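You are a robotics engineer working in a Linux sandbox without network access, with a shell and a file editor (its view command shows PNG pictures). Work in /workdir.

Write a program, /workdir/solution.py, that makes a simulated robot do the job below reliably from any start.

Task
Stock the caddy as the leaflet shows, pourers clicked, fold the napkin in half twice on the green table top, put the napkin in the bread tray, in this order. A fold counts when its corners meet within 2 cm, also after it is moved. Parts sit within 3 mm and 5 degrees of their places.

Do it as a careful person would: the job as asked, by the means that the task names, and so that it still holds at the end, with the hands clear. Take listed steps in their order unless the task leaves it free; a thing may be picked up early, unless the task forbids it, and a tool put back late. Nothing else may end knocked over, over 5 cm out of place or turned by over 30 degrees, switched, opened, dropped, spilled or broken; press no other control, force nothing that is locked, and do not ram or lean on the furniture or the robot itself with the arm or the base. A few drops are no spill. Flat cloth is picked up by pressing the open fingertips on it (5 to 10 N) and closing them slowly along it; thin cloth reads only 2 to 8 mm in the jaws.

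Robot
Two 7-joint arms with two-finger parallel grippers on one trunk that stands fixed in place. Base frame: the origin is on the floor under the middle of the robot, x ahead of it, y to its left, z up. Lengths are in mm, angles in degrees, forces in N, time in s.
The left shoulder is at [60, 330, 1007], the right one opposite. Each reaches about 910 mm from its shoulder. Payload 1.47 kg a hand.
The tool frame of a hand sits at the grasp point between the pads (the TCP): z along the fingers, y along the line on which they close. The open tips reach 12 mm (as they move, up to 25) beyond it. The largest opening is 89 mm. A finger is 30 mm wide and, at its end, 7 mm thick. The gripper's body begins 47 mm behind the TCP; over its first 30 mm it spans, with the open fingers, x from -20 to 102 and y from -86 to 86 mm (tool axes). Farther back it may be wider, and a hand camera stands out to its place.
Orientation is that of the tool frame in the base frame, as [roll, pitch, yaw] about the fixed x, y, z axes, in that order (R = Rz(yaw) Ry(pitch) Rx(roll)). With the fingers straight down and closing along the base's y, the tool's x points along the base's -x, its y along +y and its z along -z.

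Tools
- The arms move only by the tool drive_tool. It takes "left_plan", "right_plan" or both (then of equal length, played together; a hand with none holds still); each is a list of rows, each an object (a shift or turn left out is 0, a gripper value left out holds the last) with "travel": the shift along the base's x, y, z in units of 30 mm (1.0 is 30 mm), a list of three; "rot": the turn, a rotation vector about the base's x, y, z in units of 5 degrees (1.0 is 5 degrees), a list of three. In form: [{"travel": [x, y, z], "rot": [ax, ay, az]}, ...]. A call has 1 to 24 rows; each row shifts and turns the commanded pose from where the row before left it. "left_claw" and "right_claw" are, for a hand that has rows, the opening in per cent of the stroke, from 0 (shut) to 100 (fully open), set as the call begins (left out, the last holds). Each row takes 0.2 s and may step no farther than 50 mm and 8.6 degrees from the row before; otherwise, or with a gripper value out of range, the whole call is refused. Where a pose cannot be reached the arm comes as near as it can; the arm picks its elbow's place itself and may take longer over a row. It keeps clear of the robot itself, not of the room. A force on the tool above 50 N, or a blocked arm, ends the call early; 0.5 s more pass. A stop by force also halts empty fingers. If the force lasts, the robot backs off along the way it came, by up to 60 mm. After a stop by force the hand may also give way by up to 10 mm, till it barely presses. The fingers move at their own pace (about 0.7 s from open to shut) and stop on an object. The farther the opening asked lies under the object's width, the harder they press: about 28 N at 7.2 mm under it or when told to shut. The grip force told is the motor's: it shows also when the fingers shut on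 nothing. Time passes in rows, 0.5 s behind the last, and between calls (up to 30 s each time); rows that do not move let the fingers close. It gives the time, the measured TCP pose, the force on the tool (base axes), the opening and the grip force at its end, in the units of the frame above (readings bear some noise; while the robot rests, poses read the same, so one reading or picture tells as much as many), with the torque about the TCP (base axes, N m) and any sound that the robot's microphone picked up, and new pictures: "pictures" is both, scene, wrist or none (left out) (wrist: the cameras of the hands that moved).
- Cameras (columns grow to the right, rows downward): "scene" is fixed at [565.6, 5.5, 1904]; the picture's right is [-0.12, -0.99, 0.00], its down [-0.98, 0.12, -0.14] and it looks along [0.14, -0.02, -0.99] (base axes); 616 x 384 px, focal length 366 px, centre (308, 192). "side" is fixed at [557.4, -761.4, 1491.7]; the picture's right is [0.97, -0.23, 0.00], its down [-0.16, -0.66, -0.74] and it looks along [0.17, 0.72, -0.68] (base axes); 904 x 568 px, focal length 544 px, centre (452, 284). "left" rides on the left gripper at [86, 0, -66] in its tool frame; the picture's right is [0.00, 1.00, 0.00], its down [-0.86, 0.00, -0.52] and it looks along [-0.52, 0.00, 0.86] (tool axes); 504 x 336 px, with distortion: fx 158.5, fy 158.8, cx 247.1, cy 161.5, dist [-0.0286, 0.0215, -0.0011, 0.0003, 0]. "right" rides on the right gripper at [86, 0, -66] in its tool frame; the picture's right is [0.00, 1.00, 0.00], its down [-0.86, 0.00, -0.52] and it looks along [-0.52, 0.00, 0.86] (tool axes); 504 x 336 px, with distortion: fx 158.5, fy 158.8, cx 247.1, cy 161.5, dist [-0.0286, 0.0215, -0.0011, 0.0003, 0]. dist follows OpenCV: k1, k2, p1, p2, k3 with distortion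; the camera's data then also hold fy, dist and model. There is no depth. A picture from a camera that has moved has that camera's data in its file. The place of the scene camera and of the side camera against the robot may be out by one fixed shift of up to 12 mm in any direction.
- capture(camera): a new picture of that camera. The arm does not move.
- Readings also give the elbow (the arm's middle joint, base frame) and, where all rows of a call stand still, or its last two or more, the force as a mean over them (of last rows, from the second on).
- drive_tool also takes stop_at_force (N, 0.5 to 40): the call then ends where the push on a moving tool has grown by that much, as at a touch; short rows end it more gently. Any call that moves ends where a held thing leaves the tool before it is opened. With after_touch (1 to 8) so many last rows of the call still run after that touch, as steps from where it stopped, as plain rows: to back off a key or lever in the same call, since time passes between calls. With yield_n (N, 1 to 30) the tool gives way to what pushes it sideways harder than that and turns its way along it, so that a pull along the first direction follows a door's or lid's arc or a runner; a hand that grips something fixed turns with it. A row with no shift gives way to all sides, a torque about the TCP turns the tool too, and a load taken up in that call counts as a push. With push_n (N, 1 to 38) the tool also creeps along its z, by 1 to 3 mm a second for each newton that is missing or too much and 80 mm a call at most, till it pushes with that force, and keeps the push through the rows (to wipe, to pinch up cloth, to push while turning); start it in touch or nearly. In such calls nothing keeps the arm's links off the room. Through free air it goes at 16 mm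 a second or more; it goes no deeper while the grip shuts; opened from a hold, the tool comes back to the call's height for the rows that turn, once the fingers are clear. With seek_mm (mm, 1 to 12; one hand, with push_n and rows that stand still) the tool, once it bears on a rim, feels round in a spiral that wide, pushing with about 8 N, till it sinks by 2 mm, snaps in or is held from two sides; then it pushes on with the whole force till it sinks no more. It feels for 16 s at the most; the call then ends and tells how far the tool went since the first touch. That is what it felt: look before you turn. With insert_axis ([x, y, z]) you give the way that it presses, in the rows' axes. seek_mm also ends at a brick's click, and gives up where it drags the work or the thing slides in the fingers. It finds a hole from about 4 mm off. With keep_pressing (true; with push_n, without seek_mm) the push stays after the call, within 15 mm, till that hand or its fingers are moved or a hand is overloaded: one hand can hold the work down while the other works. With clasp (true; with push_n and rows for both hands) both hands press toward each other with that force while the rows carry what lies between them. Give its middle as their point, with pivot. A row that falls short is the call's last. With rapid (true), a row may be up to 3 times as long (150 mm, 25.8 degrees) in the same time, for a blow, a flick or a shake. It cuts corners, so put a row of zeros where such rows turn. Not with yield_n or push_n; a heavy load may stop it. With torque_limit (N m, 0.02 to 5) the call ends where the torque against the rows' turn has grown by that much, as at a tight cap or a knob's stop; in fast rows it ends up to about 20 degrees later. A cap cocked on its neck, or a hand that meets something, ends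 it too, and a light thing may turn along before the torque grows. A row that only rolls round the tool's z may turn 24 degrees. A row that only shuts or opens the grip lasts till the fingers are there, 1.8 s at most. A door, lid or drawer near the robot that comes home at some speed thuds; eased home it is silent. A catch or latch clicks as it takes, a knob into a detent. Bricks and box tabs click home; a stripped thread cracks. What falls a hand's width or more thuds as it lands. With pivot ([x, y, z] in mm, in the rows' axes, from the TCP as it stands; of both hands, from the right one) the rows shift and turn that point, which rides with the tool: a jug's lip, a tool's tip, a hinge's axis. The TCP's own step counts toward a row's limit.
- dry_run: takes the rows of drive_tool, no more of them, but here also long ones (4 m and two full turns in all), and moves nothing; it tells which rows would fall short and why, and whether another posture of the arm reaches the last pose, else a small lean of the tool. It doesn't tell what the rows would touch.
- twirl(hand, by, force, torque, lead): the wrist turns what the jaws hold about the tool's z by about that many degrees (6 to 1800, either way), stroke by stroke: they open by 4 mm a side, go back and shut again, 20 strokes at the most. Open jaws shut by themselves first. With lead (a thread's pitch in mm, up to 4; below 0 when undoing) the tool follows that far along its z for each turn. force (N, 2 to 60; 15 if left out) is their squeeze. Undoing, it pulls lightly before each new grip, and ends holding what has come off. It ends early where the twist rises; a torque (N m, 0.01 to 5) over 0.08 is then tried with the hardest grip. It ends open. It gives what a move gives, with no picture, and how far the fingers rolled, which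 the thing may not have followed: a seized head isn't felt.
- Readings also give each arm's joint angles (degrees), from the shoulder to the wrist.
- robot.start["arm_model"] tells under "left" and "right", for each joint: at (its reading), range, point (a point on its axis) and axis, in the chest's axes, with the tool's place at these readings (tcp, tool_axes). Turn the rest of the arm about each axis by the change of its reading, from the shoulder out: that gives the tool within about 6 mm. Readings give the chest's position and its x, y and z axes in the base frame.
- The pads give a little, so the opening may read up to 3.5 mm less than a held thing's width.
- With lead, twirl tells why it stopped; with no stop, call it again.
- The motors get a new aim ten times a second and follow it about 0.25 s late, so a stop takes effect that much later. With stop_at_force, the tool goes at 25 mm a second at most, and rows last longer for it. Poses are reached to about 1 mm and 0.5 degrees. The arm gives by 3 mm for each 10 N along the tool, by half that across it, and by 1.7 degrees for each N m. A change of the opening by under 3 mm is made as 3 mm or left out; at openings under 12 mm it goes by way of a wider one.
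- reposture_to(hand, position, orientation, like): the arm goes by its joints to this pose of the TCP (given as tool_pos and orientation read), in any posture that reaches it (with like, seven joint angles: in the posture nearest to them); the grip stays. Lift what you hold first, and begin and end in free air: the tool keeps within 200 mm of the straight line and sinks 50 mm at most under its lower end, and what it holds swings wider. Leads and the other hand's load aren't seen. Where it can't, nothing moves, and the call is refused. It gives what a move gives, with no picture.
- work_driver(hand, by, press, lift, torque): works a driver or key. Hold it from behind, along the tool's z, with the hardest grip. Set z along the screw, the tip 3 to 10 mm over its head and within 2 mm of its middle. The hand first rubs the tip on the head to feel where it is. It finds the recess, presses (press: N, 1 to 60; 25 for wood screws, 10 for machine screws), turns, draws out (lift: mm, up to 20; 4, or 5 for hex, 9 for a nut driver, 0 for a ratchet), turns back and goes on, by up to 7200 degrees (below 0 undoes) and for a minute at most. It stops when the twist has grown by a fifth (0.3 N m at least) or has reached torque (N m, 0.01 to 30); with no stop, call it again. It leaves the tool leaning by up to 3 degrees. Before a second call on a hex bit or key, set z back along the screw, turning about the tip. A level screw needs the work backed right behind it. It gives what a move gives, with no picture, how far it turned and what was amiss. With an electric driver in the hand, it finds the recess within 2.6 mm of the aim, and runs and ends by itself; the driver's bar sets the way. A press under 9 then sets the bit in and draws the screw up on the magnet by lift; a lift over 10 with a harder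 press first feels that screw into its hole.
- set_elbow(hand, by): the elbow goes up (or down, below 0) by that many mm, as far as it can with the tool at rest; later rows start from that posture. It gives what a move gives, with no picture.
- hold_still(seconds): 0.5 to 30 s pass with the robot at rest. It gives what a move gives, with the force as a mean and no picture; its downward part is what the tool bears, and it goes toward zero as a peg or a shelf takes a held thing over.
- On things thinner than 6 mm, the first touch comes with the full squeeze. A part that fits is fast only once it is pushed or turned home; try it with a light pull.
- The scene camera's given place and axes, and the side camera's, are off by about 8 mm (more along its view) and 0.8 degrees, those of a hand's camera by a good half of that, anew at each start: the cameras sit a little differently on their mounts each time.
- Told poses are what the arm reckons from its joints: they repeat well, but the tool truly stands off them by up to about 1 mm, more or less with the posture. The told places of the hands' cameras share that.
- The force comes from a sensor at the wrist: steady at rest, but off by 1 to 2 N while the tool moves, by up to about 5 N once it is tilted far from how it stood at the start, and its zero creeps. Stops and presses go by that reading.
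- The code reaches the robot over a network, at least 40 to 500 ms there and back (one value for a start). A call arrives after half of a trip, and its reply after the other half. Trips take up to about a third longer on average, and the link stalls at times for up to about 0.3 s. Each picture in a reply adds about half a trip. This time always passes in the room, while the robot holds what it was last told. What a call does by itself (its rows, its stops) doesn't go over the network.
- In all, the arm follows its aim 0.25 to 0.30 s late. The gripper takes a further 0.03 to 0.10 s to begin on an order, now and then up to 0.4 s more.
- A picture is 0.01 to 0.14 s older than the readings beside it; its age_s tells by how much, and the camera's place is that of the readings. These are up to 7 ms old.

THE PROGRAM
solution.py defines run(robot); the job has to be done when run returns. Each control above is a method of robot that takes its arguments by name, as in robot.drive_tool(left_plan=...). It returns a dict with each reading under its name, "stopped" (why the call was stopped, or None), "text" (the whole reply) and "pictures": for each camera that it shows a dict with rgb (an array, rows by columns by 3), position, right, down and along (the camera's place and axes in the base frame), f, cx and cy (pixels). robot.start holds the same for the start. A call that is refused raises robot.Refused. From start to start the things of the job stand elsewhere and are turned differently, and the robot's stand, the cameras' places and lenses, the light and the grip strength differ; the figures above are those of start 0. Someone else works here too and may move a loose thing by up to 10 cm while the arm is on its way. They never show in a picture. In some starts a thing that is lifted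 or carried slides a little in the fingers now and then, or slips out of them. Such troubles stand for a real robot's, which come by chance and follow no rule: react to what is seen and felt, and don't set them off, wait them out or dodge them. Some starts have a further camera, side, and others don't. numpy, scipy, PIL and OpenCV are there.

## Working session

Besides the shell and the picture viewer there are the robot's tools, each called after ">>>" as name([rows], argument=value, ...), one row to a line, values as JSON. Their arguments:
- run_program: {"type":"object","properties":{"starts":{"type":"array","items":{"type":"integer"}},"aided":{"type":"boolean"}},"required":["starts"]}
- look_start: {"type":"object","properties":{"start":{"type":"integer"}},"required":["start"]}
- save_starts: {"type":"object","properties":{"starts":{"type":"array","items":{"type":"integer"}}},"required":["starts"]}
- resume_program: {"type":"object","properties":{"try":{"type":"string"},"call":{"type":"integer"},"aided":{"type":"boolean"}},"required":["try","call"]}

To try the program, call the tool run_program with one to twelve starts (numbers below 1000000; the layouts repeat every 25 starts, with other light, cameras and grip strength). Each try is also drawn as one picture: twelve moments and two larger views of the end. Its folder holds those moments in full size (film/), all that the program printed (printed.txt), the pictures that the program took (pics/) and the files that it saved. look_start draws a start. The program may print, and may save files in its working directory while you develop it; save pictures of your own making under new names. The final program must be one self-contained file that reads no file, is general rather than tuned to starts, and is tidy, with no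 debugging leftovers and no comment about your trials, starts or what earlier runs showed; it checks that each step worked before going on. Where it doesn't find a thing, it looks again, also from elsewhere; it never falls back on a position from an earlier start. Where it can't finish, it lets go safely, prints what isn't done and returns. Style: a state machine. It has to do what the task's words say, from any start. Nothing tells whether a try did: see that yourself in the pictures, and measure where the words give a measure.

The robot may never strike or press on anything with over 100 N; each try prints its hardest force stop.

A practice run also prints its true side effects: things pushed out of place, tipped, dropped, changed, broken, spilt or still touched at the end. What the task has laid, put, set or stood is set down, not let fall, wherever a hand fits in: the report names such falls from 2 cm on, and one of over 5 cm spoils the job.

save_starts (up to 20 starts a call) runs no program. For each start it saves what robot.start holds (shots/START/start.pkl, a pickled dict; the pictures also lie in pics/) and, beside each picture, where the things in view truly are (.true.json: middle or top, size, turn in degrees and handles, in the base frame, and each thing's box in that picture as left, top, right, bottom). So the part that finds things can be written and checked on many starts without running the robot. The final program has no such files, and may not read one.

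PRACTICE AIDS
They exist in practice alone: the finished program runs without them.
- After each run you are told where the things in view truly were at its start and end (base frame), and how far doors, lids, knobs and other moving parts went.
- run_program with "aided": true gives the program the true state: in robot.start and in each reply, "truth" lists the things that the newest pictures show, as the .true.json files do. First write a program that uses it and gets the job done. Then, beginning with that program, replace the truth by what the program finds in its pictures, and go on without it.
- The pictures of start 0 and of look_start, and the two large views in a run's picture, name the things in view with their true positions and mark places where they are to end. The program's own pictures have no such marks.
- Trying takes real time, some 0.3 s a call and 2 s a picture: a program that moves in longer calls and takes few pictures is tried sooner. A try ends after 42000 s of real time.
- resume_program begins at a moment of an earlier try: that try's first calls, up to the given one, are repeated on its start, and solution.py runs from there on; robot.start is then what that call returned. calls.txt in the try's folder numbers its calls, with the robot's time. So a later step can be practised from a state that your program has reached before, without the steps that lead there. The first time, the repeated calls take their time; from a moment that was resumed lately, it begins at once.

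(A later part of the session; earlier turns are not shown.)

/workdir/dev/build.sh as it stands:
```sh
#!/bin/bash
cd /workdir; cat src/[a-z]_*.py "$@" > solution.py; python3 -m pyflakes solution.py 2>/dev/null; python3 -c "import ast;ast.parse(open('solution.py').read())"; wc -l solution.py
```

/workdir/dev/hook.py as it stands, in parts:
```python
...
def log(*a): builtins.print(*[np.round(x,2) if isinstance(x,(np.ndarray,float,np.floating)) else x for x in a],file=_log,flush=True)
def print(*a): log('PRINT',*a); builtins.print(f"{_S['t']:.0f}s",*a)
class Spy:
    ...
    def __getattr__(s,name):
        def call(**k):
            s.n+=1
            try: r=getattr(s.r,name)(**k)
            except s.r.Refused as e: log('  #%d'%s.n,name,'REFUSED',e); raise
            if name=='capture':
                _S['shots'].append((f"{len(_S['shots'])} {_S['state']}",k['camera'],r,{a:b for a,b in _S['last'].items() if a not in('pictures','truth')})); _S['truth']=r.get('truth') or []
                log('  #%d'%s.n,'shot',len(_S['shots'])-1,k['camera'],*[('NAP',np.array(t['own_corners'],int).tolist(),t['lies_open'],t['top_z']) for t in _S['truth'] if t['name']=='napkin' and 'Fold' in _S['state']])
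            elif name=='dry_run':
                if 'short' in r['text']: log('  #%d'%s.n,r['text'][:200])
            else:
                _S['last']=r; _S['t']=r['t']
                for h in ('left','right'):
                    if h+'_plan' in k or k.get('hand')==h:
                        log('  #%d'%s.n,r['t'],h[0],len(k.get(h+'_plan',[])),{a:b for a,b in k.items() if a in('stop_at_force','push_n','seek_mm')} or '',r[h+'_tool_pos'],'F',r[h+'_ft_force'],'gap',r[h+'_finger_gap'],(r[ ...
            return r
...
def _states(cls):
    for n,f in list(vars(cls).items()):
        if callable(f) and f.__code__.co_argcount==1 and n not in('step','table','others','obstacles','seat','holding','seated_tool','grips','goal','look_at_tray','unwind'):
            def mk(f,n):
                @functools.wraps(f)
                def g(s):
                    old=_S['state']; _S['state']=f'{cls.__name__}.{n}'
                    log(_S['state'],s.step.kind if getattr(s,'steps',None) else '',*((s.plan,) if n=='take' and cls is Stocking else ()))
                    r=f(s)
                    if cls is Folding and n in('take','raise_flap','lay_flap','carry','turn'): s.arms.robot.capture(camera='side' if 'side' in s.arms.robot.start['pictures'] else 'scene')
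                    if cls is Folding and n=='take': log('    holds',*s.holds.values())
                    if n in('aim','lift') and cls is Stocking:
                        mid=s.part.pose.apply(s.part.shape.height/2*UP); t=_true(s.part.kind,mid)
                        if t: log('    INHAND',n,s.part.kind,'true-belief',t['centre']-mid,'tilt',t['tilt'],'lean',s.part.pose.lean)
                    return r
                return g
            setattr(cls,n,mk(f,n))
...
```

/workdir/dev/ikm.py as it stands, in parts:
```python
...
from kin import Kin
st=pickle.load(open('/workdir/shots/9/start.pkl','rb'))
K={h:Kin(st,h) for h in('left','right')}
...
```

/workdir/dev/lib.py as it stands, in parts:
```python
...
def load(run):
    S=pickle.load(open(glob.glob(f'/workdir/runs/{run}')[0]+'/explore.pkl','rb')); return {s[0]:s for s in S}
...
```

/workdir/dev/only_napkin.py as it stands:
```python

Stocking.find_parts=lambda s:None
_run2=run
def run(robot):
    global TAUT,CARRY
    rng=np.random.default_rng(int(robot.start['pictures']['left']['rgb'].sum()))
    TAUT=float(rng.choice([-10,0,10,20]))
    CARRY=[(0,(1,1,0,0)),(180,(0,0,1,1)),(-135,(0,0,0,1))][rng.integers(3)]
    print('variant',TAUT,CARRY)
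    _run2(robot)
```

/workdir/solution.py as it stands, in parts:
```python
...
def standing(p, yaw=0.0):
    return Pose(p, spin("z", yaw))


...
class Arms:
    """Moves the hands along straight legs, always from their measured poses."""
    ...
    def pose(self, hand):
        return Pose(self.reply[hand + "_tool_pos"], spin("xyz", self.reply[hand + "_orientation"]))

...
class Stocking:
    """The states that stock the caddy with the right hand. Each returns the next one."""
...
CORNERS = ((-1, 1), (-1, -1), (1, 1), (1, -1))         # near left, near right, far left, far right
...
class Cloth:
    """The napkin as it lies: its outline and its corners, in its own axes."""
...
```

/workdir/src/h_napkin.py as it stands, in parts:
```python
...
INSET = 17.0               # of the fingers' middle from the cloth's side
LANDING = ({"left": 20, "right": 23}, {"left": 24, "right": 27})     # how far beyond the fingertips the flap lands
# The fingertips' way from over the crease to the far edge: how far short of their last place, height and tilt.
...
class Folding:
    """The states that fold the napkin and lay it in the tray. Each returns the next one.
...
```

```bash
cd /workdir && sed -i 's/LANDING = ({"left": 20, "right": 23}/LANDING = ({"left": 16, "right": 20}/' src/h_napkin.py && dev/build.sh dev/hook.py dev/only_napkin.py && python3 - <<'E'
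# smoke test with a fake robot that teleports, using canned pictures
import pickle,numpy as np,os
os.chdir('/tmp')
exec(open('/workdir/solution.py').read())
class A: pass
st=pickle.load(open('/workdir/shots/9/start.pkl','rb'))
class Fake:
    Refused=KeyError
    def __init__(s): s.start=st; s.r={k:v for k,v in st.items()}; s.r['stopped']=None; s.r['text']=''
    def drive_tool(s,**k):
        s.r=dict(s.r)
        for h in('left','right'):
            assert len(k.get(h+'_plan',[]))<=24
            for row in k.get(h+'_plan',[]):
                s.r[h+'_tool_pos']=(np.array(s.r[h+'_tool_pos'])+30*np.array(row['travel'])).tolist()
                s.r[h+'_orientation']=(Rotation.from_rotvec(5*np.array(row.get('rot',[0,0,0])),degrees=True)*Rotation.from_euler('xyz',s.r[h+'_orientation'],degrees=True)).as_euler('xyz',degrees=True).tolist()
            if h+'_claw' in k: s.r[h+'_finger_gap']=max(2,k[h+'_claw']*.89)
        return s.r
    def reposture_to(s,hand,position,orientation,like):
        s.r=dict(s.r); s.r[hand+'_tool_pos']=position; s.r[hand+'_orientation']=orientation; s.r[hand+'_joint angles']=like; return s.r
    def capture(s,camera): return st
for CARRY in [(0,(1,1,0,0)),(180,(0,0,1,1)),(-135,(0,0,0,1))][2:]:
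    arms=Arms(Spy(Fake())); S=Stocking(arms); S.caddy=standing((810,-225,762)); F=Folding(arms,S)
    find_table_edge=lambda v,z:standing((495,0,z)); find_tray=lambda v,z:standing((760,440,746),20)
    def find_cloth(v,e,z,yaw):
        sx,sy=((343,343),(343,162),(162,162))[F.folds]
        c=np.column_stack([CORNERS,np.zeros(4)])*(sx/2,sy/2,0); return Cloth(standing((731,103,z) if F.folds==0 else (650,90,z),yaw) if z<748 else standing((760,440,z),20),c,c)
    follow_cloth=lambda v,e,c:c.pose
    state=F.find_things
    while state: state=state()
os.system("grep -v shot log.txt | cut -c1-70 | awk 'NR>22' | grep -v 'gap' | head -0; grep -v 'shot\|corner' log.txt | awk '{print substr($0,1,60)}' | sed -n '8,120p' | paste - - ")
E
```

```text
1642 solution.py<stdin>:31: SyntaxWarning: invalid escape sequence '\|'
Traceback (most recent call last):
  File "<stdin>", line 30, in <module>
  File "<string>", line 1617, in g
  File "<string>", line 1459, in take
TypeError: Folding.reach_each() got an unexpected keyword argument 'step'
```

```bash
cd /workdir && sed -i "s/'grips','goal',/'grips','goal','reach_each',/" dev/hook.py && dev/build.sh dev/hook.py dev/only_napkin.py && cat > dev/smoke.py <<'E'
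import pickle,numpy as np,os
os.chdir('/tmp')
exec(open('/workdir/solution.py').read())
st=pickle.load(open('/workdir/shots/9/start.pkl','rb'))
class Fake:
    Refused=KeyError
    def __init__(s): s.start=st; s.r={k:v for k,v in st.items()}; s.r['stopped']=None; s.r['text']=''
    def drive_tool(s,**k):
        s.r=dict(s.r)
        for h in('left','right'):
            assert len(k.get(h+'_plan',[]))<=24
            s.r[h+'_ft_force']=[0,0,k.get('push_n',0)]
            for row in k.get(h+'_plan',[]):
                s.r[h+'_tool_pos']=np.round(np.array(s.r[h+'_tool_pos'])+30*np.array(row['travel']),2).tolist()
                s.r[h+'_orientation']=(Rotation.from_rotvec(5*np.array(row.get('rot',[0,0,0])),degrees=True)*Rotation.from_euler('xyz',s.r[h+'_orientation'],degrees=True)).as_euler('xyz',degrees=True).tolist()
            if h+'_claw' in k: s.r[h+'_finger_gap']=max(2,k[h+'_claw']*.89)
        return s.r
    def reposture_to(s,hand,position,orientation,like):
        s.r=dict(s.r); s.r[hand+'_tool_pos']=np.round(position,2).tolist(); s.r[hand+'_orientation']=orientation; s.r[hand+'_joint angles']=like; return s.r
    def capture(s,camera): return {'pictures':{camera:st['pictures']['left']}}
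    def dry_run(s,**k): return {'text':''}
CARRY=(-135,(0,0,0,1))
arms=Arms(Spy(Fake())); S=Stocking(arms); S.caddy=standing((810,-225,762)); F=Folding(arms,S)
find_table_edge=lambda v,z:standing((495,0,z)); find_tray=lambda v,z:standing((760,440,746),20)
def find_cloth(v,e,z,yaw):
    sx,sy=((343,343),(343,162),(162,162))[F.folds]
    c=np.column_stack([CORNERS,np.zeros(4)])*(sx/2,sy/2,0); return Cloth(standing((731,103,z) if F.folds==0 else (650,90,z),yaw) if z<748 else standing((760,440,z),20),c,c)
follow_cloth=lambda v,e,c:c.pose
state=F.find_things
while state: state=state()
import re
out=[]
for l in open('log.txt'):
    if l.startswith('Fold'): out.append('\n'+l.strip())
    m=re.match(r'  #\d+ \S+ ([lr]) (\d+) .*?\[([^\]]*)\] F',l)
    if m: out.append(m[1]+m[2]+str([round(float(x)) for x in m[3].split(',')]).replace(' ',''))
builtins.print(*out)
E
python3 dev/smoke.py
```

```text
1642 solution.py

Folding.find_things r24[480,-330,1080] l0[520,220,1020] l4[510,100,1019] l9[560,450,979] 
Folding.measure l10[515,80,1019] 
Folding.slide l12[591,245,965] r12[590,-40,965] l9[591,246,768] r9[590,-39,768] l2[591,246,768] r2[590,-39,768] l6[509,222,768] r6[509,-63,768] l2[509,222,808] r2[509,-63,808] 
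Folding.follow l4[509,222,960] r4[509,-63,960] r14[480,-330,1080] l0[520,220,1020] l5[495,80,989] 
Folding.take l0[450,242,887] r0[449,-75,888] l8[474,242,762] r8[476,-75,760] l1[474,242,762] r1[476,-75,760] 
Folding.raise_flap l11[515,242,902] r11[515,-75,903] l1[515,242,902] r1[515,-75,903] 
Folding.lay_flap l15[699,242,808] r15[695,-75,809] l1[699,242,808] r1[695,-75,809] l4[703,261,777] r4[710,-75,778] l1[703,261,777] l1[703,261,777] r1[710,-75,778] l4[703,261,853] r4[710,-75,854] 
Folding.measure l3[703,261,960] r3[710,-75,960] r14[480,-330,1080] l0[520,220,1020] l5[515,80,969] 
Folding.turn l4[650,90,875] l6[650,90,758] l2[650,90,758] l12[650,80,758] l2[650,80,798] 
Folding.follow l4[650,80,960] l0[520,220,1020] l5[495,80,969] 
Folding.take l0[451,155,886] r0[450,8,887] l8[473,155,762] r8[474,8,762] l1[473,155,762] r1[474,8,762] 
Folding.raise_flap l11[516,155,901] r11[515,8,902] l1[516,155,901] r1[515,8,902] 
Folding.lay_flap l15[691,155,806] r15[688,8,808] l1[691,155,806] r1[688,8,808] l3[706,155,778] r3[703,8,780] l1[706,155,778] l1[706,155,778] r1[703,8,780] l3[706,155,851] r3[703,8,853] 
Folding.measure l3[706,155,960] r3[703,8,960] r14[480,-330,1080] l0[520,220,1020] l5[515,80,919] 
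Folding.turn l5[650,90,877] l6[650,90,760] l2[650,90,760] l19[583,80,760] l2[583,80,800] 
Folding.follow l4[583,80,960] l0[520,220,1020] l6[495,80,889] l2[495,80,960] l10[620,440,979] 
Folding.take l0[449,80,888] l8[476,80,760] l1[476,80,760] 
Folding.carry l14[584,80,1026] l17[870,389,1027] l1[870,389,1027] l24[682,476,815] l3[670,482,781] l1[670,482,781] l1[670,482,781] l10[650,491,921] 
Folding.check l1[650,491,960] l0[520,220,1020] l7[630,440,939]
```

>>> run_program(starts=[9,15,24,20,2,23,34,40,49,45], aided=true)

```text
start 9: the program ran to its end; ended at 220 s after 155 calls; force stops 0; side effects: none; picture: runs/014_start9/film.png
truly, at the start (base frame, mm): oil bottle middle [677.0, -164.0, 790.0], turned -106.0 degrees; number stand middle [694.0, -274.0, 800.0], turned -79.0 degrees; vinegar bottle middle [767.0, -370.0, 790.0], turned -77.0 degrees; salt shaker middle [612.0, -141.0, 772.0], turned -99.0 degrees; toothpick pot middle [630.0, -248.0, 767.0], turned -99.0 degrees; pepper shaker middle [696.0, -355.0, 772.0], turned -82.0 degrees; toothpick cover middle [629.0, -332.0, 756.0], turned -96.0 degrees; table number middle [575.0, -419.0, 769.0], turned -93.0 degrees; pourer middle [538.0, -122.0, 760.0], turned -71.0 degrees; pourer middle [571.0, -288.0, 760.0], turned -107.0 degrees; napkin middle [735.0, 99.0, 740.0], its own corners [[561.0, 279.0, 741.0], [559.0, -65.0, 741.0], [900.0, -73.0, 741.0], [903.0, 270.0, 741.0]], 100% lying open; green table top top [925.0, 100.0, 740.0], turned -90.0 degrees; bread tray top [761.0, 437.0, 746.0], turned -90.0 degrees; cruet caddy middle [810.0, -225.0, 751.0], turned -90.0 degrees
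truly, at the end (base frame, mm): oil bottle middle [677.0, -164.0, 790.0], turned -106.0 degrees; number stand middle [694.0, -274.0, 800.0], turned -79.0 degrees; vinegar bottle middle [767.0, -370.0, 790.0], turned -77.0 degrees; salt shaker middle [612.0, -141.0, 772.0], turned -99.0 degrees; toothpick pot middle [630.0, -248.0, 767.0], turned -99.0 degrees; pepper shaker middle [696.0, -355.0, 772.0], turned -82.0 degrees; toothpick cover middle [629.0, -332.0, 756.0], turned -96.0 degrees; table number middle [575.0, -419.0, 769.0], turned -93.0 degrees; pourer middle [538.0, -122.0, 760.0], turned -71.0 degrees; pourer middle [571.0, -288.0, 760.0], turned -107.0 degrees; napkin middle [750.0, 436.0, 749.0], its own corners [[667.0, 524.0, 747.0], [675.0, 523.0, 748.0], [681.0, 520.0, 750.0], [664.0, 499.0, 747.0]], 27% lying open; green table top top [925.0, 100.0, 740.0], turned -90.0 degrees; bread tray top [761.0, 437.0, 746.0], turned -90.0 degrees; bread tray middle [761.0, 437.0, 757.0], turned -90.0 degrees; cruet caddy middle [810.0, -225.0, 751.0], turned -90.0 degrees
0s variant 0.0 (180, (0, 0, 1, 1))

start 15: the program ran to its end; ended at 245 s after 164 calls; force stops 0; side effects: none; picture: runs/014_start15/film.png
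truly, at the start (base frame, mm): oil bottle middle [703.0, -136.0, 790.0], turned -79.0 degrees; number stand middle [675.0, -276.0, 800.0], turned -81.0 degrees; vinegar bottle middle [748.0, -394.0, 790.0], turned -117.0 degrees; salt shaker middle [676.0, -212.0, 772.0], turned -83.0 degrees; toothpick pot middle [631.0, -344.0, 767.0], turned -103.0 degrees; pepper shaker middle [604.0, -222.0, 772.0], turned -90.0 degrees; toothpick cover middle [543.0, -237.0, 756.0], turned -89.0 degrees; table number middle [630.0, -424.0, 769.0], turned -102.0 degrees; pourer middle [568.0, -134.0, 760.0], turned -60.0 degrees; pourer middle [613.0, -154.0, 760.0], turned -94.0 degrees; napkin middle [735.0, 99.0, 740.0], its own corners [[561.0, 279.0, 741.0], [559.0, -65.0, 741.0], [900.0, -73.0, 741.0], [903.0, 270.0, 741.0]], 100% lying open; green table top top [925.0, 100.0, 740.0], turned -90.0 degrees; bread tray top [686.0, 413.0, 746.0], turned -93.0 degrees
truly, at the end (base frame, mm): oil bottle middle [695.0, -138.0, 790.0], turned -81.0 degrees; number stand middle [675.0, -276.0, 800.0], turned -81.0 degrees; vinegar bottle middle [748.0, -394.0, 790.0], turned -117.0 degrees; salt shaker middle [676.0, -212.0, 772.0], turned -83.0 degrees; toothpick pot middle [631.0, -344.0, 767.0], turned -103.0 degrees; pepper shaker middle [604.0, -222.0, 772.0], turned -90.0 degrees; toothpick cover middle [543.0, -237.0, 756.0], turned -89.0 degrees; table number middle [630.0, -424.0, 769.0], turned -102.0 degrees; pourer middle [568.0, -134.0, 760.0], turned -60.0 degrees; pourer middle [613.0, -154.0, 760.0], turned -94.0 degrees; napkin middle [673.0, 411.0, 750.0], its own corners [[586.0, 495.0, 747.0], [593.0, 509.0, 747.0], [592.0, 482.0, 749.0], [588.0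, 462.0, 747.0]], 27% lying open; green table top top [925.0, 100.0, 740.0], turned -90.0 degrees; bread tray top [686.0, 413.0, 746.0], turned -93.0 degrees; bread tray middle [686.0, 413.0, 757.0], turned -93.0 degrees; cruet caddy middle [810.0, -225.0, 751.0], turned -90.0 degrees; leaflet middle [1080.0, -212.0, 873.0], turned -98.0 degrees
0s variant 20.0 (180, (0, 0, 1, 1))

start 24: the program ran to its end; ended at 216 s after 144 calls; force stops 0; side effects: none; picture: runs/014_start24/film.png
truly, at the start (base frame, mm): oil bottle middle [673.0, -163.0, 790.0], turned -103.0 degrees; number stand middle [684.0, -276.0, 800.0], turned -118.0 degrees; vinegar bottle middle [740.0, -361.0, 790.0], turned -101.0 degrees; salt shaker middle [601.0, -146.0, 772.0], turned -91.0 degrees; toothpick pot middle [625.0, -377.0, 767.0], turned -117.0 degrees; pepper shaker middle [610.0, -236.0, 772.0], turned -97.0 degrees; toothpick cover middle [624.0, -299.0, 756.0], turned -82.0 degrees; table number middle [549.0, -386.0, 769.0], turned -112.0 degrees; pourer middle [527.0, -134.0, 760.0], turned -80.0 degrees; pourer middle [531.0, -213.0, 760.0], turned -78.0 degrees; napkin middle [735.0, 99.0, 740.0], its own corners [[561.0, 279.0, 741.0], [559.0, -65.0, 741.0], [900.0, -73.0, 741.0], [903.0, 270.0, 741.0]], 100% lying open; green table top top [925.0, 100.0, 740.0], turned -90.0 degrees; bread tray top [750.0, 485.0, 746.0], turned -67.0 degrees
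truly, at the end (base frame, mm): oil bottle middle [673.0, -163.0, 790.0], turned -103.0 degrees; number stand middle [684.0, -276.0, 800.0], turned -118.0 degrees; vinegar bottle middle [740.0, -361.0, 790.0], turned -101.0 degrees; salt shaker middle [601.0, -146.0, 772.0], turned -91.0 degrees; toothpick pot middle [625.0, -377.0, 767.0], turned -117.0 degrees; pepper shaker middle [610.0, -236.0, 772.0], turned -97.0 degrees; toothpick cover middle [624.0, -299.0, 756.0], turned -82.0 degrees; table number middle [549.0, -386.0, 769.0], turned -112.0 degrees; pourer middle [527.0, -134.0, 760.0], turned -80.0 degrees; pourer middle [531.0, -213.0, 760.0], turned -78.0 degrees; napkin middle [823.0, 405.0, 764.0], its own corners [[725.0, 446.0, 747.0], [749.0, 424.0, 748.0], [734.0, 402.0, 759.0], [751.0, 488.0, 747.0]], 26% lying open; green table top top [925.0, 100.0, 740.0], turned -90.0 degrees; bread tray top [750.0, 485.0, 746.0], turned -67.0 degrees; bread tray middle [750.0, 485.0, 757.0], turned -67.0 degrees; cruet caddy middle [810.0, -225.0, 751.0], turned -90.0 degrees
0s variant 20.0 (-135, (0, 0, 0, 1))
216s Not done: the napkin does not lie in the tray

start 20: the program ran to its end; ended at 244 s after 155 calls; force stops 0; side effects: none; picture: runs/014_start20/film.png
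truly, at the start (base frame, mm): oil bottle middle [681.0, -145.0, 790.0], turned -83.0 degrees; number stand middle [688.0, -244.0, 800.0], turned -123.0 degrees; vinegar bottle middle [771.0, -377.0, 790.0], turned -99.0 degrees; salt shaker middle [600.0, -128.0, 772.0], turned -108.0 degrees; toothpick pot middle [713.0, -396.0, 767.0], turned -90.0 degrees; pepper shaker middle [691.0, -330.0, 772.0], turned -88.0 degrees; toothpick cover middle [620.0, -367.0, 756.0], turned -108.0 degrees; table number middle [571.0, -273.0, 769.0], turned -87.0 degrees; pourer middle [616.0, -204.0, 760.0], turned -97.0 degrees; pourer middle [631.0, -298.0, 760.0], turned -98.0 degrees; napkin middle [735.0, 99.0, 740.0], its own corners [[561.0, 279.0, 741.0], [559.0, -65.0, 741.0], [900.0, -73.0, 741.0], [903.0, 270.0, 741.0]], 100% lying open; green table top top [925.0, 100.0, 740.0], turned -90.0 degrees; bread tray top [656.0, 431.0, 746.0], turned -104.0 degrees
truly, at the end (base frame, mm): oil bottle middle [681.0, -145.0, 790.0], turned -83.0 degrees; number stand middle [688.0, -244.0, 800.0], turned -123.0 degrees; vinegar bottle middle [771.0, -377.0, 790.0], turned -99.0 degrees; salt shaker middle [600.0, -128.0, 772.0], turned -108.0 degrees; toothpick pot middle [713.0, -396.0, 767.0], turned -90.0 degrees; pepper shaker middle [691.0, -330.0, 772.0], turned -88.0 degrees; toothpick cover middle [620.0, -367.0, 756.0], turned -108.0 degrees; table number middle [571.0, -273.0, 769.0], turned -87.0 degrees; pourer middle [616.0, -204.0, 760.0], turned -97.0 degrees; pourer middle [631.0, -298.0, 760.0], turned -98.0 degrees; napkin middle [645.0, 437.0, 751.0], its own corners [[711.0, 338.0, 747.0], [715.0, 342.0, 747.0], [708.0, 350.0, 750.0], [709.0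, 363.0, 747.0]], 27% lying open; green table top top [925.0, 100.0, 740.0], turned -90.0 degrees; bread tray top [656.0, 431.0, 746.0], turned -104.0 degrees; bread tray middle [656.0, 431.0, 757.0], turned -104.0 degrees; cruet caddy middle [810.0, -225.0, 751.0], turned -90.0 degrees; leaflet middle [1137.0, -107.0, 873.0], turned -73.0 degrees
0s variant 10.0 (0, (1, 1, 0, 0))

start 2: the program ran to its end; ended at 219 s after 141 calls; force stops 0; side effects: none; picture: runs/014_start2/film.png
truly, at the start (base frame, mm): oil bottle middle [684.0, -150.0, 790.0], turned -110.0 degrees; number stand middle [689.0, -235.0, 800.0], turned -101.0 degrees; vinegar bottle middle [701.0, -313.0, 790.0], turned -85.0 degrees; salt shaker middle [605.0, -158.0, 772.0], turned -121.0 degrees; toothpick pot middle [629.0, -294.0, 767.0], turned -70.0 degrees; pepper shaker middle [616.0, -231.0, 772.0], turned -91.0 degrees; toothpick cover middle [547.0, -262.0, 756.0], turned -81.0 degrees; table number middle [580.0, -384.0, 769.0], turned -102.0 degrees; pourer middle [551.0, -112.0, 760.0], turned -89.0 degrees; pourer middle [530.0, -165.0, 760.0], turned -88.0 degrees; napkin middle [735.0, 99.0, 740.0], its own corners [[561.0, 279.0, 741.0], [559.0, -65.0, 741.0], [900.0, -73.0, 741.0], [903.0, 270.0, 741.0]], 100% lying open; green table top top [925.0, 100.0, 740.0], turned -90.0 degrees; bread tray top [758.0, 450.0, 746.0], turned -61.0 degrees; cruet caddy middle [810.0, -225.0, 751.0], turned -90.0 degrees
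truly, at the end (base frame, mm): oil bottle middle [684.0, -150.0, 790.0], turned -110.0 degrees; number stand middle [689.0, -235.0, 800.0], turned -101.0 degrees; vinegar bottle middle [701.0, -313.0, 790.0], turned -85.0 degrees; salt shaker middle [605.0, -158.0, 772.0], turned -121.0 degrees; toothpick pot middle [629.0, -294.0, 767.0], turned -70.0 degrees; pepper shaker middle [616.0, -231.0, 772.0], turned -91.0 degrees; toothpick cover middle [547.0, -262.0, 756.0], turned -81.0 degrees; table number middle [580.0, -384.0, 769.0], turned -102.0 degrees; pourer middle [551.0, -112.0, 760.0], turned -89.0 degrees; pourer middle [530.0, -165.0, 760.0], turned -88.0 degrees; napkin middle [765.0, 453.0, 759.0], its own corners [[788.0, 320.0, 790.0], [753.0, 449.0, 747.0], [850.0, 396.0, 758.0], [851.0, 467.0, 752.0]], 27% lying open; green table top top [925.0, 100.0, 740.0], turned -90.0 degrees; bread tray top [758.0, 450.0, 746.0], turned -61.0 degrees; bread tray middle [758.0, 450.0, 757.0], turned -61.0 degrees; cruet caddy middle [810.0, -225.0, 751.0], turned -90.0 degrees; leaflet middle [1109.0, -151.0, 873.0], turned -100.0 degrees
0s variant -10.0 (0, (1, 1, 0, 0))
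219s Not done: the napkin does not lie in the tray

start 23: the program ran to its end; ended at 236 s after 127 calls; force stops 0; side effects: none; picture: runs/014_start23/film.png
truly, at the start (base frame, mm): oil bottle middle [687.0, -143.0, 790.0], turned -113.0 degrees; number stand middle [676.0, -231.0, 800.0], turned -83.0 degrees; vinegar bottle middle [697.0, -352.0, 790.0], turned -99.0 degrees; salt shaker middle [613.0, -178.0, 772.0], turned -104.0 degrees; toothpick pot middle [611.0, -369.0, 767.0], turned -95.0 degrees; pepper shaker middle [619.0, -235.0, 772.0], turned -90.0 degrees; toothpick cover middle [598.0, -308.0, 756.0], turned -104.0 degrees; table number middle [539.0, -239.0, 769.0], turned -103.0 degrees; pourer middle [593.0, -98.0, 760.0], turned -52.0 degrees; pourer middle [531.0, -132.0, 760.0], turned -82.0 degrees; napkin middle [735.0, 99.0, 740.0], its own corners [[561.0, 279.0, 741.0], [559.0, -65.0, 741.0], [900.0, -73.0, 741.0], [903.0, 270.0, 741.0]], 100% lying open; green table top top [925.0, 100.0, 740.0], turned -90.0 degrees; bread tray top [659.0, 433.0, 746.0], turned -99.0 degrees
truly, at the end (base frame, mm): oil bottle middle [687.0, -143.0, 790.0], turned -113.0 degrees; number stand middle [676.0, -231.0, 800.0], turned -83.0 degrees; vinegar bottle middle [697.0, -352.0, 790.0], turned -99.0 degrees; salt shaker middle [613.0, -178.0, 772.0], turned -104.0 degrees; toothpick pot middle [611.0, -369.0, 767.0], turned -95.0 degrees; pepper shaker middle [619.0, -235.0, 772.0], turned -90.0 degrees; toothpick cover middle [598.0, -308.0, 756.0], turned -104.0 degrees; table number middle [539.0, -239.0, 769.0], turned -103.0 degrees; pourer middle [593.0, -99.0, 760.0], turned -51.0 degrees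; pourer middle [531.0, -132.0, 760.0], turned -82.0 degrees; napkin middle [657.0, 81.0, 742.0], its own corners [[798.0, -50.0, 741.0], [477.0, 47.0, 742.0], [481.0, 50.0, 740.0], [810.0, -28.0, 741.0]], 52% lying open; green table top top [925.0, 100.0, 740.0], turned -90.0 degrees; bread tray top [659.0, 433.0, 746.0], turned -99.0 degrees; bread tray middle [659.0, 433.0, 757.0], turned -99.0 degrees
0s variant 10.0 (-135, (0, 0, 0, 1))
236s Not done: could not take the napkin

start 34: the program ran to its end; ended at 238 s after 153 calls; force stops 0; side effects: none; picture: runs/014_start34/film.png
truly, at the start (base frame, mm): oil bottle middle [677.0, -164.0, 790.0], turned -106.0 degrees; number stand middle [694.0, -274.0, 800.0], turned -79.0 degrees; vinegar bottle middle [767.0, -370.0, 790.0], turned -77.0 degrees; salt shaker middle [612.0, -141.0, 772.0], turned -99.0 degrees; toothpick pot middle [630.0, -248.0, 767.0], turned -99.0 degrees; pepper shaker middle [696.0, -355.0, 772.0], turned -82.0 degrees; toothpick cover middle [629.0, -332.0, 756.0], turned -96.0 degrees; table number middle [575.0, -419.0, 769.0], turned -93.0 degrees; pourer middle [538.0, -122.0, 760.0], turned -71.0 degrees; pourer middle [571.0, -288.0, 760.0], turned -107.0 degrees; napkin middle [735.0, 99.0, 740.0], its own corners [[561.0, 279.0, 741.0], [559.0, -65.0, 741.0], [900.0, -73.0, 741.0], [903.0, 270.0, 741.0]], 100% lying open; green table top top [925.0, 100.0, 740.0], turned -90.0 degrees; bread tray top [761.0, 437.0, 746.0], turned -90.0 degrees
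truly, at the end (base frame, mm): oil bottle middle [677.0, -164.0, 790.0], turned -106.0 degrees; number stand middle [694.0, -274.0, 800.0], turned -79.0 degrees; vinegar bottle middle [767.0, -370.0, 790.0], turned -77.0 degrees; salt shaker middle [612.0, -141.0, 772.0], turned -99.0 degrees; toothpick pot middle [630.0, -248.0, 767.0], turned -99.0 degrees; pepper shaker middle [696.0, -355.0, 772.0], turned -82.0 degrees; toothpick cover middle [629.0, -332.0, 756.0], turned -96.0 degrees; table number middle [575.0, -419.0, 769.0], turned -93.0 degrees; pourer middle [538.0, -122.0, 760.0], turned -71.0 degrees; pourer middle [571.0, -288.0, 760.0], turned -107.0 degrees; napkin middle [815.0, 329.0, 764.0], its own corners [[731.0, 382.0, 747.0], [735.0, 358.0, 748.0], [723.0, 340.0, 764.0], [766.0, 429.0, 747.0]], 25% lying open; green table top top [925.0, 100.0, 740.0], turned -90.0 degrees; bread tray top [761.0, 437.0, 746.0], turned -90.0 degrees; bread tray middle [761.0, 437.0, 757.0], turned -90.0 degrees; cruet caddy middle [810.0, -225.0, 751.0], turned -90.0 degrees
0s variant 20.0 (-135, (0, 0, 0, 1))
238s Not done: the napkin does not lie in the tray

start 40: the program ran to its end; ended at 167 s after 111 calls; force stops 0; side effects: napkin is still touched; picture: runs/014_start40/film.png
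truly, at the start (base frame, mm): oil bottle middle [703.0, -136.0, 790.0], turned -79.0 degrees; number stand middle [675.0, -276.0, 800.0], turned -81.0 degrees; vinegar bottle middle [748.0, -394.0, 790.0], turned -117.0 degrees; salt shaker middle [676.0, -212.0, 772.0], turned -83.0 degrees; toothpick pot middle [631.0, -344.0, 767.0], turned -103.0 degrees; pepper shaker middle [604.0, -222.0, 772.0], turned -90.0 degrees; toothpick cover middle [543.0, -237.0, 756.0], turned -89.0 degrees; table number middle [630.0, -424.0, 769.0], turned -102.0 degrees; pourer middle [568.0, -134.0, 760.0], turned -60.0 degrees; pourer middle [613.0, -154.0, 760.0], turned -94.0 degrees; napkin middle [735.0, 99.0, 740.0], its own corners [[561.0, 279.0, 741.0], [559.0, -65.0, 741.0], [900.0, -73.0, 741.0], [903.0, 270.0, 741.0]], 100% lying open; green table top top [925.0, 100.0, 740.0], turned -90.0 degrees; bread tray top [686.0, 413.0, 746.0], turned -93.0 degrees
truly, at the end (base frame, mm): oil bottle middle [703.0, -136.0, 790.0], turned -79.0 degrees; number stand middle [675.0, -276.0, 800.0], turned -81.0 degrees; vinegar bottle middle [748.0, -394.0, 790.0], turned -117.0 degrees; salt shaker middle [676.0, -212.0, 772.0], turned -83.0 degrees; toothpick pot middle [631.0, -344.0, 767.0], turned -103.0 degrees; pepper shaker middle [604.0, -222.0, 772.0], turned -90.0 degrees; toothpick cover middle [543.0, -237.0, 756.0], turned -89.0 degrees; table number middle [630.0, -424.0, 769.0], turned -102.0 degrees; pourer middle [568.0, -134.0, 760.0], turned -60.0 degrees; pourer middle [613.0, -154.0, 760.0], turned -94.0 degrees; napkin middle [593.0, 73.0, 772.0], its own corners [[731.0, -29.0, 741.0], [515.0, 7.0, 883.0], [515.0, 7.0, 880.0], [739.0, -9.0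, 741.0]], 36% lying open; green table top top [925.0, 100.0, 740.0], turned -90.0 degrees; bread tray top [686.0, 413.0, 746.0], turned -93.0 degrees; bread tray middle [686.0, 413.0, 757.0], turned -93.0 degrees; cruet caddy middle [810.0, -225.0, 751.0], turned -90.0 degrees
0s variant 0.0 (180, (0, 0, 1, 1))
167s Not done: the napkin has left the jaws

start 49: the program ran to its end; ended at 267 s after 152 calls; force stops 0; side effects: none; picture: runs/014_start49/film.png
truly, at the start (base frame, mm): oil bottle middle [673.0, -163.0, 790.0], turned -103.0 degrees; number stand middle [684.0, -276.0, 800.0], turned -118.0 degrees; vinegar bottle middle [740.0, -361.0, 790.0], turned -101.0 degrees; salt shaker middle [601.0, -146.0, 772.0], turned -91.0 degrees; toothpick pot middle [625.0, -377.0, 767.0], turned -117.0 degrees; pepper shaker middle [610.0, -236.0, 772.0], turned -97.0 degrees; toothpick cover middle [624.0, -299.0, 756.0], turned -82.0 degrees; table number middle [549.0, -386.0, 769.0], turned -112.0 degrees; pourer middle [527.0, -134.0, 760.0], turned -80.0 degrees; pourer middle [531.0, -213.0, 760.0], turned -78.0 degrees; napkin middle [735.0, 99.0, 740.0], its own corners [[561.0, 279.0, 741.0], [559.0, -65.0, 741.0], [900.0, -73.0, 741.0], [903.0, 270.0, 741.0]], 100% lying open; green table top top [925.0, 100.0, 740.0], turned -90.0 degrees; bread tray top [750.0, 485.0, 746.0], turned -67.0 degrees
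truly, at the end (base frame, mm): oil bottle middle [673.0, -163.0, 790.0], turned -103.0 degrees; number stand middle [684.0, -276.0, 800.0], turned -118.0 degrees; vinegar bottle middle [740.0, -361.0, 790.0], turned -101.0 degrees; salt shaker middle [601.0, -146.0, 772.0], turned -91.0 degrees; toothpick pot middle [625.0, -377.0, 767.0], turned -117.0 degrees; pepper shaker middle [610.0, -236.0, 772.0], turned -97.0 degrees; toothpick cover middle [624.0, -299.0, 756.0], turned -82.0 degrees; table number middle [549.0, -386.0, 769.0], turned -112.0 degrees; pourer middle [527.0, -134.0, 760.0], turned -80.0 degrees; pourer middle [531.0, -213.0, 760.0], turned -78.0 degrees; napkin middle [744.0, 480.0, 749.0], its own corners [[634.0, 522.0, 747.0], [633.0, 527.0, 747.0], [645.0, 532.0, 748.0], [640.0, 501.0, 747.0]], 28% lying open; green table top top [925.0, 100.0, 740.0], turned -90.0 degrees; bread tray top [750.0, 485.0, 746.0], turned -67.0 degrees; bread tray middle [750.0, 485.0, 757.0], turned -67.0 degrees; cruet caddy middle [810.0, -225.0, 751.0], turned -90.0 degrees
0s variant 0.0 (180, (0, 0, 1, 1))

start 45: the program ran to its end; ended at 197 s after 140 calls; force stops 0; side effects: none; picture: runs/014_start45/film.png
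truly, at the start (base frame, mm): oil bottle middle [681.0, -145.0, 790.0], turned -83.0 degrees; number stand middle [688.0, -244.0, 800.0], turned -123.0 degrees; vinegar bottle middle [771.0, -377.0, 790.0], turned -99.0 degrees; salt shaker middle [600.0, -128.0, 772.0], turned -108.0 degrees; toothpick pot middle [713.0, -396.0, 767.0], turned -90.0 degrees; pepper shaker middle [691.0, -330.0, 772.0], turned -88.0 degrees; toothpick cover middle [620.0, -367.0, 756.0], turned -108.0 degrees; table number middle [571.0, -273.0, 769.0], turned -87.0 degrees; pourer middle [616.0, -204.0, 760.0], turned -97.0 degrees; pourer middle [631.0, -298.0, 760.0], turned -98.0 degrees; napkin middle [735.0, 99.0, 740.0], its own corners [[561.0, 279.0, 741.0], [559.0, -65.0, 741.0], [900.0, -73.0, 741.0], [903.0, 270.0, 741.0]], 100% lying open; green table top top [925.0, 100.0, 740.0], turned -90.0 degrees; bread tray top [656.0, 431.0, 746.0], turned -104.0 degrees; bread tray middle [656.0, 431.0, 757.0], turned -104.0 degrees
truly, at the end (base frame, mm): oil bottle middle [681.0, -145.0, 790.0], turned -83.0 degrees; number stand middle [688.0, -244.0, 800.0], turned -123.0 degrees; vinegar bottle middle [771.0, -377.0, 790.0], turned -99.0 degrees; salt shaker middle [600.0, -128.0, 772.0], turned -108.0 degrees; toothpick pot middle [713.0, -396.0, 767.0], turned -90.0 degrees; pepper shaker middle [691.0, -330.0, 772.0], turned -88.0 degrees; toothpick cover middle [620.0, -367.0, 756.0], turned -108.0 degrees; table number middle [571.0, -273.0, 769.0], turned -87.0 degrees; pourer middle [616.0, -204.0, 760.0], turned -97.0 degrees; pourer middle [631.0, -298.0, 760.0], turned -98.0 degrees; napkin middle [636.0, 435.0, 753.0], its own corners [[702.0, 363.0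, 752.0], [698.0, 338.0, 765.0], [693.0, 340.0, 766.0], [688.0, 365.0, 747.0]], 26% lying open; green table top top [925.0, 100.0, 740.0], turned -90.0 degrees; bread tray top [654.0, 432.0, 746.0], turned -104.0 degrees; bread tray middle [654.0, 432.0, 757.0], turned -104.0 degrees; cruet caddy middle [810.0, -225.0, 751.0], turned -90.0 degrees
0s variant 10.0 (0, (1, 1, 0, 0))
```

```bash
cd /workdir; cat > dev/nap.py <<'E'
import sys,re,glob,ast,numpy as np
def naps(run):
    st=None; out=[]
    for l in open(run+'/log.txt'):
        if l.startswith('Fold'): st=l.split('.')[1].strip()
        m=re.search(r"shot (\d+) (\w+) \('NAP', (\[\[.*\]\])",l)
        if m: out.append((st,int(m[1]),m[2],np.array(ast.literal_eval(m[3]))))
    return out
if __name__=='__main__':
  for run in sorted(glob.glob(f'/workdir/runs/{sys.argv[1]}*')):
    print(run[14:],open(run+'/printed.txt').read().replace('\n',' | ')[:150])
    last=None
    for st,i,cam,c in naps(run):
        if st in sys.argv[2].split(',') and (last is None or abs(c-last).max()>1):
            print(f'  {st[:6]:6} {i:2}',*[f'{x},{y},{z-740}'.ljust(12) for x,y,z in c]); last=c
E
python3 dev/nap.py 014_start9 take,raise_flap,lay_flap,measure,turn,carry,check;python3 dev/nap.py 014_start2 take,raise_flap,lay_flap,measure,turn | head -36; sed -n '/Folding.slide/,/Folding.turn/p' runs/014_start9/log.txt | cut -c1-200 | grep -v shot | head -70
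```

```text
014_start9 0s variant 0.0 (180, (0, 0, 1, 1)) | 
  measur 10 561,279,1    559,-65,1    900,-73,1    903,270,1   
  take   12 489,265,9    490,-78,10   824,-84,1    823,260,1   
  raise_ 13 516,265,139  518,-79,143  737,-88,1    737,256,1   
  lay_fl 16 706,255,47   707,-86,52   743,-88,1    730,255,1   
  lay_fl 18 717,254,16   728,-89,21   742,-88,1    732,244,0   
  lay_fl 19 745,248,13   745,-89,2    741,-88,1    732,249,1   
  turn   21 816,-5,3     479,10,1     480,13,-1    819,13,1    
  turn   23 819,-8,2     481,13,2     482,16,0     822,10,1    
  take   25 817,-9,2     487,13,13    489,17,10    821,10,1    
  raise_ 26 732,-16,2    516,11,143   517,14,140   736,2,1     
  lay_fl 29 746,-12,1    704,-14,51   703,-11,49   747,6,1     
  lay_fl 31 747,-14,1    724,-14,24   724,-10,21   751,14,1    
  lay_fl 32 750,-8,1     748,-6,2     742,-4,4     752,18,1    
  turn   34 483,182,0    485,179,2    490,176,4    477,156,-2  
  take   37 481,181,8    483,178,8    489,176,11   476,152,7   
  carry  38 819,504,207  832,514,213  848,519,218  829,483,211 
  carry  39 671,524,22   677,522,19   683,520,20   668,496,21  
  carry  40 667,524,7    675,523,8    681,520,10   664,499,7   
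014_start2 0s variant -10.0 (0, (1, 1, 0, 0)) | 219s Not done: the napkin does not lie in the tray | 
  measur 10 561,279,1    559,-65,1    900,-73,1    903,270,1   
  take   12 490,257,9    489,-86,9    823,-94,1    824,250,1   
  raise_ 13 518,257,139  517,-87,142  736,-95,1    737,249,1   
  lay_fl 16 707,249,46   707,-95,51   741,-96,1    731,248,1   
  lay_fl 18 718,249,17   726,-94,21   741,-95,1    723,247,1   
  lay_fl 19 737,248,1    743,-94,2    741,-95,1    723,247,1   
  turn   21 824,-11,1    485,-1,2     484,0,1      824,3,1     
  take   23 824,-11,1    489,0,11     490,1,9      824,3,1     
  raise_ 24 735,-25,1    517,-3,138   517,-2,137   738,-10,1   
  lay_fl 27 747,-22,1    700,-25,47   700,-24,46   747,-6,1    
  lay_fl 29 755,-16,1    723,-24,20   723,-23,19   754,0,1     
  lay_fl 30 755,-16,1    742,-24,2    738,-24,4    754,0,1     
  turn   32 654,-4,1     640,-11,2    636,-10,4    654,12,1    
  take   35 653,-4,1     639,-10,2    628,-11,3    653,13,1    
014_start20 0s variant 10.0 (0, (1, 1, 0, 0)) | 
  measur 10 561,279,1    559,-65,1    900,-73,1    903,270,1   
  take   12 489,253,10   490,-90,10   824,-95,1    822,249,1   
  raise_ 13 518,254,142  517,-90,143  737,-98,1    739,246,1   
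  lay_fl 16 707,246,48   706,-100,51  742,-99,1    733,245,1   
  lay_fl 18 719,246,18   726,-100,20  738,-98,1    741,238,1   
  lay_fl 19 765,236,2    746,-92,3    737,-96,1    742,242,1   
  turn   21 816,-25,1    482,0,2      478,9,-3     820,0,1     
  turn   23 815,-29,1    481,4,2      478,13,-3    819,-4,1    
  take   25 814,-28,1    485,3,14     488,12,10    818,-4,1    
  raise_ 26 733,-26,1    516,1,144    516,10,140   737,-2,1    
  lay_fl 29 748,-22,1    697,-27,53   696,-18,49   747,2,1     
  lay_fl 31 748,-21,1    722,-24,26   721,-16,22   747,3,1     
  lay_fl 32 748,-22,1    745,-20,2    739,-12,4    748,2,1     
  turn   34 653,-8,1     650,-6,2     643,2,4      652,16,1    
  take   37 651,-8,1     647,-6,2     640,2,4      650,16,1    
014_start23 0s variant 10.0 (-135, (0, 0, 0, 1)) | 236s Not done: could not take the napkin | 
  measur 10 561,279,1    559,-65,1    900,-73,1    903,270,1   
  take   12 488,261,9    489,-82,10   823,-88,1    821,256,1   
  raise_ 13 518,261,140  518,-83,144  741,-85,1    734,258,1   
  lay_fl 16 706,255,50   706,-84,53   741,-85,1    731,258,1   
Folding.slide 
  #29 48.4 l 12  [586.9, 254.0, 964.4] F [0.0, -0.5, 0.5] gap 0.0   [24, 12, -17, 103, 4, 65, 96] 22.5
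  #29 48.4 r 12  [586.5, -37.0, 963.2] F [0.1, 0.1, 0.1] gap 0.0   [77, 59, -86, 78, 59, 93, 89] 22.5
  #30 50.9 l 9  [587.2, 251.6, 767.3] F [-0.2, 0.2, 0.1] gap 0.0   [22, 30, -14, 113, 11, 38, 92] 22.7
  #30 50.9 r 9  [585.4, -35.7, 768.0] F [0.2, -0.2, -0.2] gap 0.0   [78, 72, -74, 90, 72, 74, 83] 22.2
  #31 51.9 l 2 {'push_n': 5} [588.1, 251.5, 765.7] F [-0.8, -0.1, 3.8] gap 0.0   [22, 30, -14, 113, 11, 38, 92] 22.8
  #31 51.9 r 2 {'push_n': 5} [585.9, -36.1, 765.7] F [0.0, 0.7, 2.2] gap 0.0   [78, 73, -74, 90, 72, 74, 83] 22.3
  #32 52.9 l 2 {'push_n': 5} [588.1, 251.5, 765.7] F [-0.7, 0.2, 3.8] gap 0.0   [22, 30, -14, 113, 11, 38, 92] 22.1
  #32 52.9 r 2 {'push_n': 5} [586.3, -36.0, 765.7] F [-0.1, 0.0, 3.9] gap 0.0   [78, 73, -74, 90, 72, 74, 83] 22.5
  #33 54.7 l 6 {'push_n': 5} [509.4, 238.3, 765.5] F [1.0, 0.3, 4.3] gap 0.0   [26, 19, -14, 131, 9, 31, 96] 22.9
  #33 54.7 r 6 {'push_n': 5} [511.1, -49.4, 765.9] F [1.5, 1.0, 5.9] gap 0.0   [93, 67, -75, 109, 72, 69, 79] 23.1
  #34 56.5 l 2  [507.6, 238.9, 802.2] F [-0.1, 0.1, 0.0] gap 0.0   [28, 14, -16, 131, 6, 37, 98] 22.7
  #34 56.5 r 2  [509.3, -48.8, 802.0] F [0.0, 0.0, -0.6] gap 0.0   [94, 65, -79, 109, 68, 72, 80] 22.5
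Folding.follow 
  #35 57.9 l 4  [507.4, 239.2, 959.6] F [0.0, 0.2, -0.1] gap 0.0   [28, -2, -16, 120, -1, 62, 103] 22.5
  #36 59.3 r 4  [509.2, -48.4, 959.9] F [0.2, -0.2, -0.2] gap 0.0   [97, 55, -94, 100, 55, 87, 85] 22.8
  #37 62.7 r 14  [480.5, -330.6, 1079.9] F [0.3, -0.1, -0.5] gap 0.0   [109, 25, -123, 110, 21, 85, -18] 22.2
  #38 64.8 l 0  [519.8, 219.8, 1019.8] F [-0.5, 0.5, 0.4] gap 0.0   [35, -21, -18, 139, -28, 33, 36] 22.7
  #39 66.4 l 5  [495.2, 90.2, 988.9] F [-0.6, 0.6, 0.3] gap 88.8   [37, -11, -4, 135, -32, 34, 57] 0.0
    follow [655.78  90.2  740.61] 0.55 miss [ 1.75 -0.37  0.  ] 0.18 [[478.0, 267.0], [481.0, -80.0], [822.0, 262.0], [825.0, -81.0]]
Folding.take 
  #41 70.5 l 0  [447.8, 256.8, 885.9] F [-1.2, 0.0, 0.4] gap 88.8   [30, -18, -14, 155, 126, 4, -27] 0.1
  #42 74.0 r 0  [450.0, -63.7, 887.5] F [0.4, -0.2, -0.8] gap 0.0   [137, 35, -88, 151, 28, 2, 119] 23.0
  #43 76.2 l 8  [472.5, 257.8, 760.9] F [-0.7, 0.2, 0.3] gap 45.3   [17, 11, -10, 150, 149, 28, -55] 0.0
  #43 76.2 r 8  [476.9, -62.3, 758.7] F [0.5, -0.2, -0.5] gap 45.3   [94, 42, -45, 145, 25, -20, 128] 0.0
  #44 77.4 l 1  [475.0, 257.9, 764.3] F [0.1, 0.6, 6.2] gap 1.6   [17, 11, -10, 150, 150, 28, -55] 28.4
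  #44 77.4 r 1  [478.3, -62.4, 762.6] F [2.0, -0.6, 6.0] gap 1.6   [94, 42, -45, 145, 25, -20, 128] 28.0
    holds [-15.76 250.38   1.  ] [-14.78 -63.12   1.  ]
Folding.raise_flap 
  #46 80.3 l 11  [512.1, 258.6, 898.5] F [0.0, -0.3, 0.5] gap 1.6   [5, -4, -2, 137, 29, 38, 70] 27.6
  #46 80.3 r 11  [514.7, -63.4, 899.5] F [0.2, 0.7, -0.6] gap 1.6   [97, 22, -68, 121, 21, 42, 107] 27.5
  #47 81.1 l 1  [511.6, 258.3, 898.6] F [-0.3, -0.3, 0.3] gap 1.6   [5, -4, -2, 137, 29, 38, 70] 28.2
    corner (1, 1) [736.13 258.62 740.61]
  #49 82.1 r 1  [514.4, -63.6, 899.4] F [0.1, 0.3, -0.5] gap 1.6   [97, 22, -68, 120, 21, 42, 107] 27.3
    corner (1, -1) [740.55 -87.36 740.61]
Folding.lay_flap 
  #52 86.1 l 16  [706.9, 248.5, 807.7] F [0.2, -0.5, 0.6] gap 1.6   [3, 45, -2, 79, 23, 57, 79] 28.4
  #52 86.1 r 16  [707.5, -69.8, 809.2] F [0.3, 0.1, 0.1] gap 1.6   [41, 64, -40, 54, 38, 73, 97] 28.0
  #53 86.9 l 1  [706.1, 248.3, 807.0] F [0.1, -0.9, 0.3] gap 1.6   [3, 45, -2, 79, 23, 57, 79] 27.7
    corner (1, 1) [731.15 256.58 740.61]
  #55 87.9 r 1  [707.4, -70.2, 808.7] F [0.3, -0.1, 0.0] gap 1.6   [41, 64, -40, 54, 38, 73, 97] 28.0
    corner (1, -1) [745.57 -90.33 740.61]
  #57 89.5 l 4  [716.7, 247.3, 776.4] F [0.0, -0.3, 0.7] gap 1.6   [3, 50, -1, 75, 23, 56, 79] 27.8
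  #57 89.5 r 4  [727.3, -73.2, 777.5] F [0.0, 0.1, 0.1] gap 1.6   [34, 73, -38, 40, 38, 75, 99] 27.6
  #58 90.4 l 1  [716.7, 247.3, 776.6] F [0.0, -0.5, 0.6] gap 1.6   [3, 50, -1, 75, 23, 56, 79] 27.6
  #60 91.7 l 1  [716.7, 247.4, 776.6] F [0.1, -0.2, 0.3] gap 35.6   [3, 50, -1, 75, 23, 56, 79] 0.1
  #60 91.7 r 1  [727.6, -73.3, 777.9] F [0.0, -0.1, 0.2] gap 35.6   [34, 73, -38, 40, 38, 75, 99] 0.0
  #61 93.1 l 4  [716.2, 247.1, 852.3] F [0.1, -0.4, 0.3] gap 35.6   [3, 44, -2, 73, 22, 64, 82] 0.0
  #61 93.1 r 4  [727.5, -73.6, 853.6] F [0.4, -0.3, -0.5] gap 35.6   [30, 71, -38, 29, 35, 86, 103] 0.0
Folding.measure 
  #63 94.4 l 3  [715.4, 247.6, 958.3] F [0.2, -0.5, -0.3] gap 35.6   [3, 40, -3, 63, 20, 78, 86] 0.0
  #64 95.4 r 3  [725.7, -74.5, 876.3] F [-0.1, -0.2, -0.5] gap 35.6   [28, 71, -35, 23, 33, 90, 104] 0.1 right hand out of reach, approached as far as the arm can: row 1 (row 1: the arm is stretched; 
  #65 96.5 r 16  [724.3, -75.9, 887.9] F [0.2, -0.1, -0.1] gap 35.6   [27, 71, -34, 21, 32, 91, 105] 0.1 right hand out of reach, approached as far as the arm can: row 1 (row 1: the arm is stretched; 
  #66 98.8 l 0  [519.7, 220.2, 1019.7] F [-0.5, 0.6, 0.5] gap 35.6   [32, -21, -16, 139, -26, 33, 34] 0.0
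  #67 100.4 l 5  [515.3, 89.1, 968.9] F [-0.5, 0.3, 0.5] gap 88.8   [34, -6, -2, 133, -33, 30, 57] 0.0
    cloth [658.42  79.55 742.61] 89.46 [347.79 171.94] [[572.0, -97.0], [745.0, -87.0], [577.0, 256.0], [748.0, 255.0]]
Folding.turn 
```

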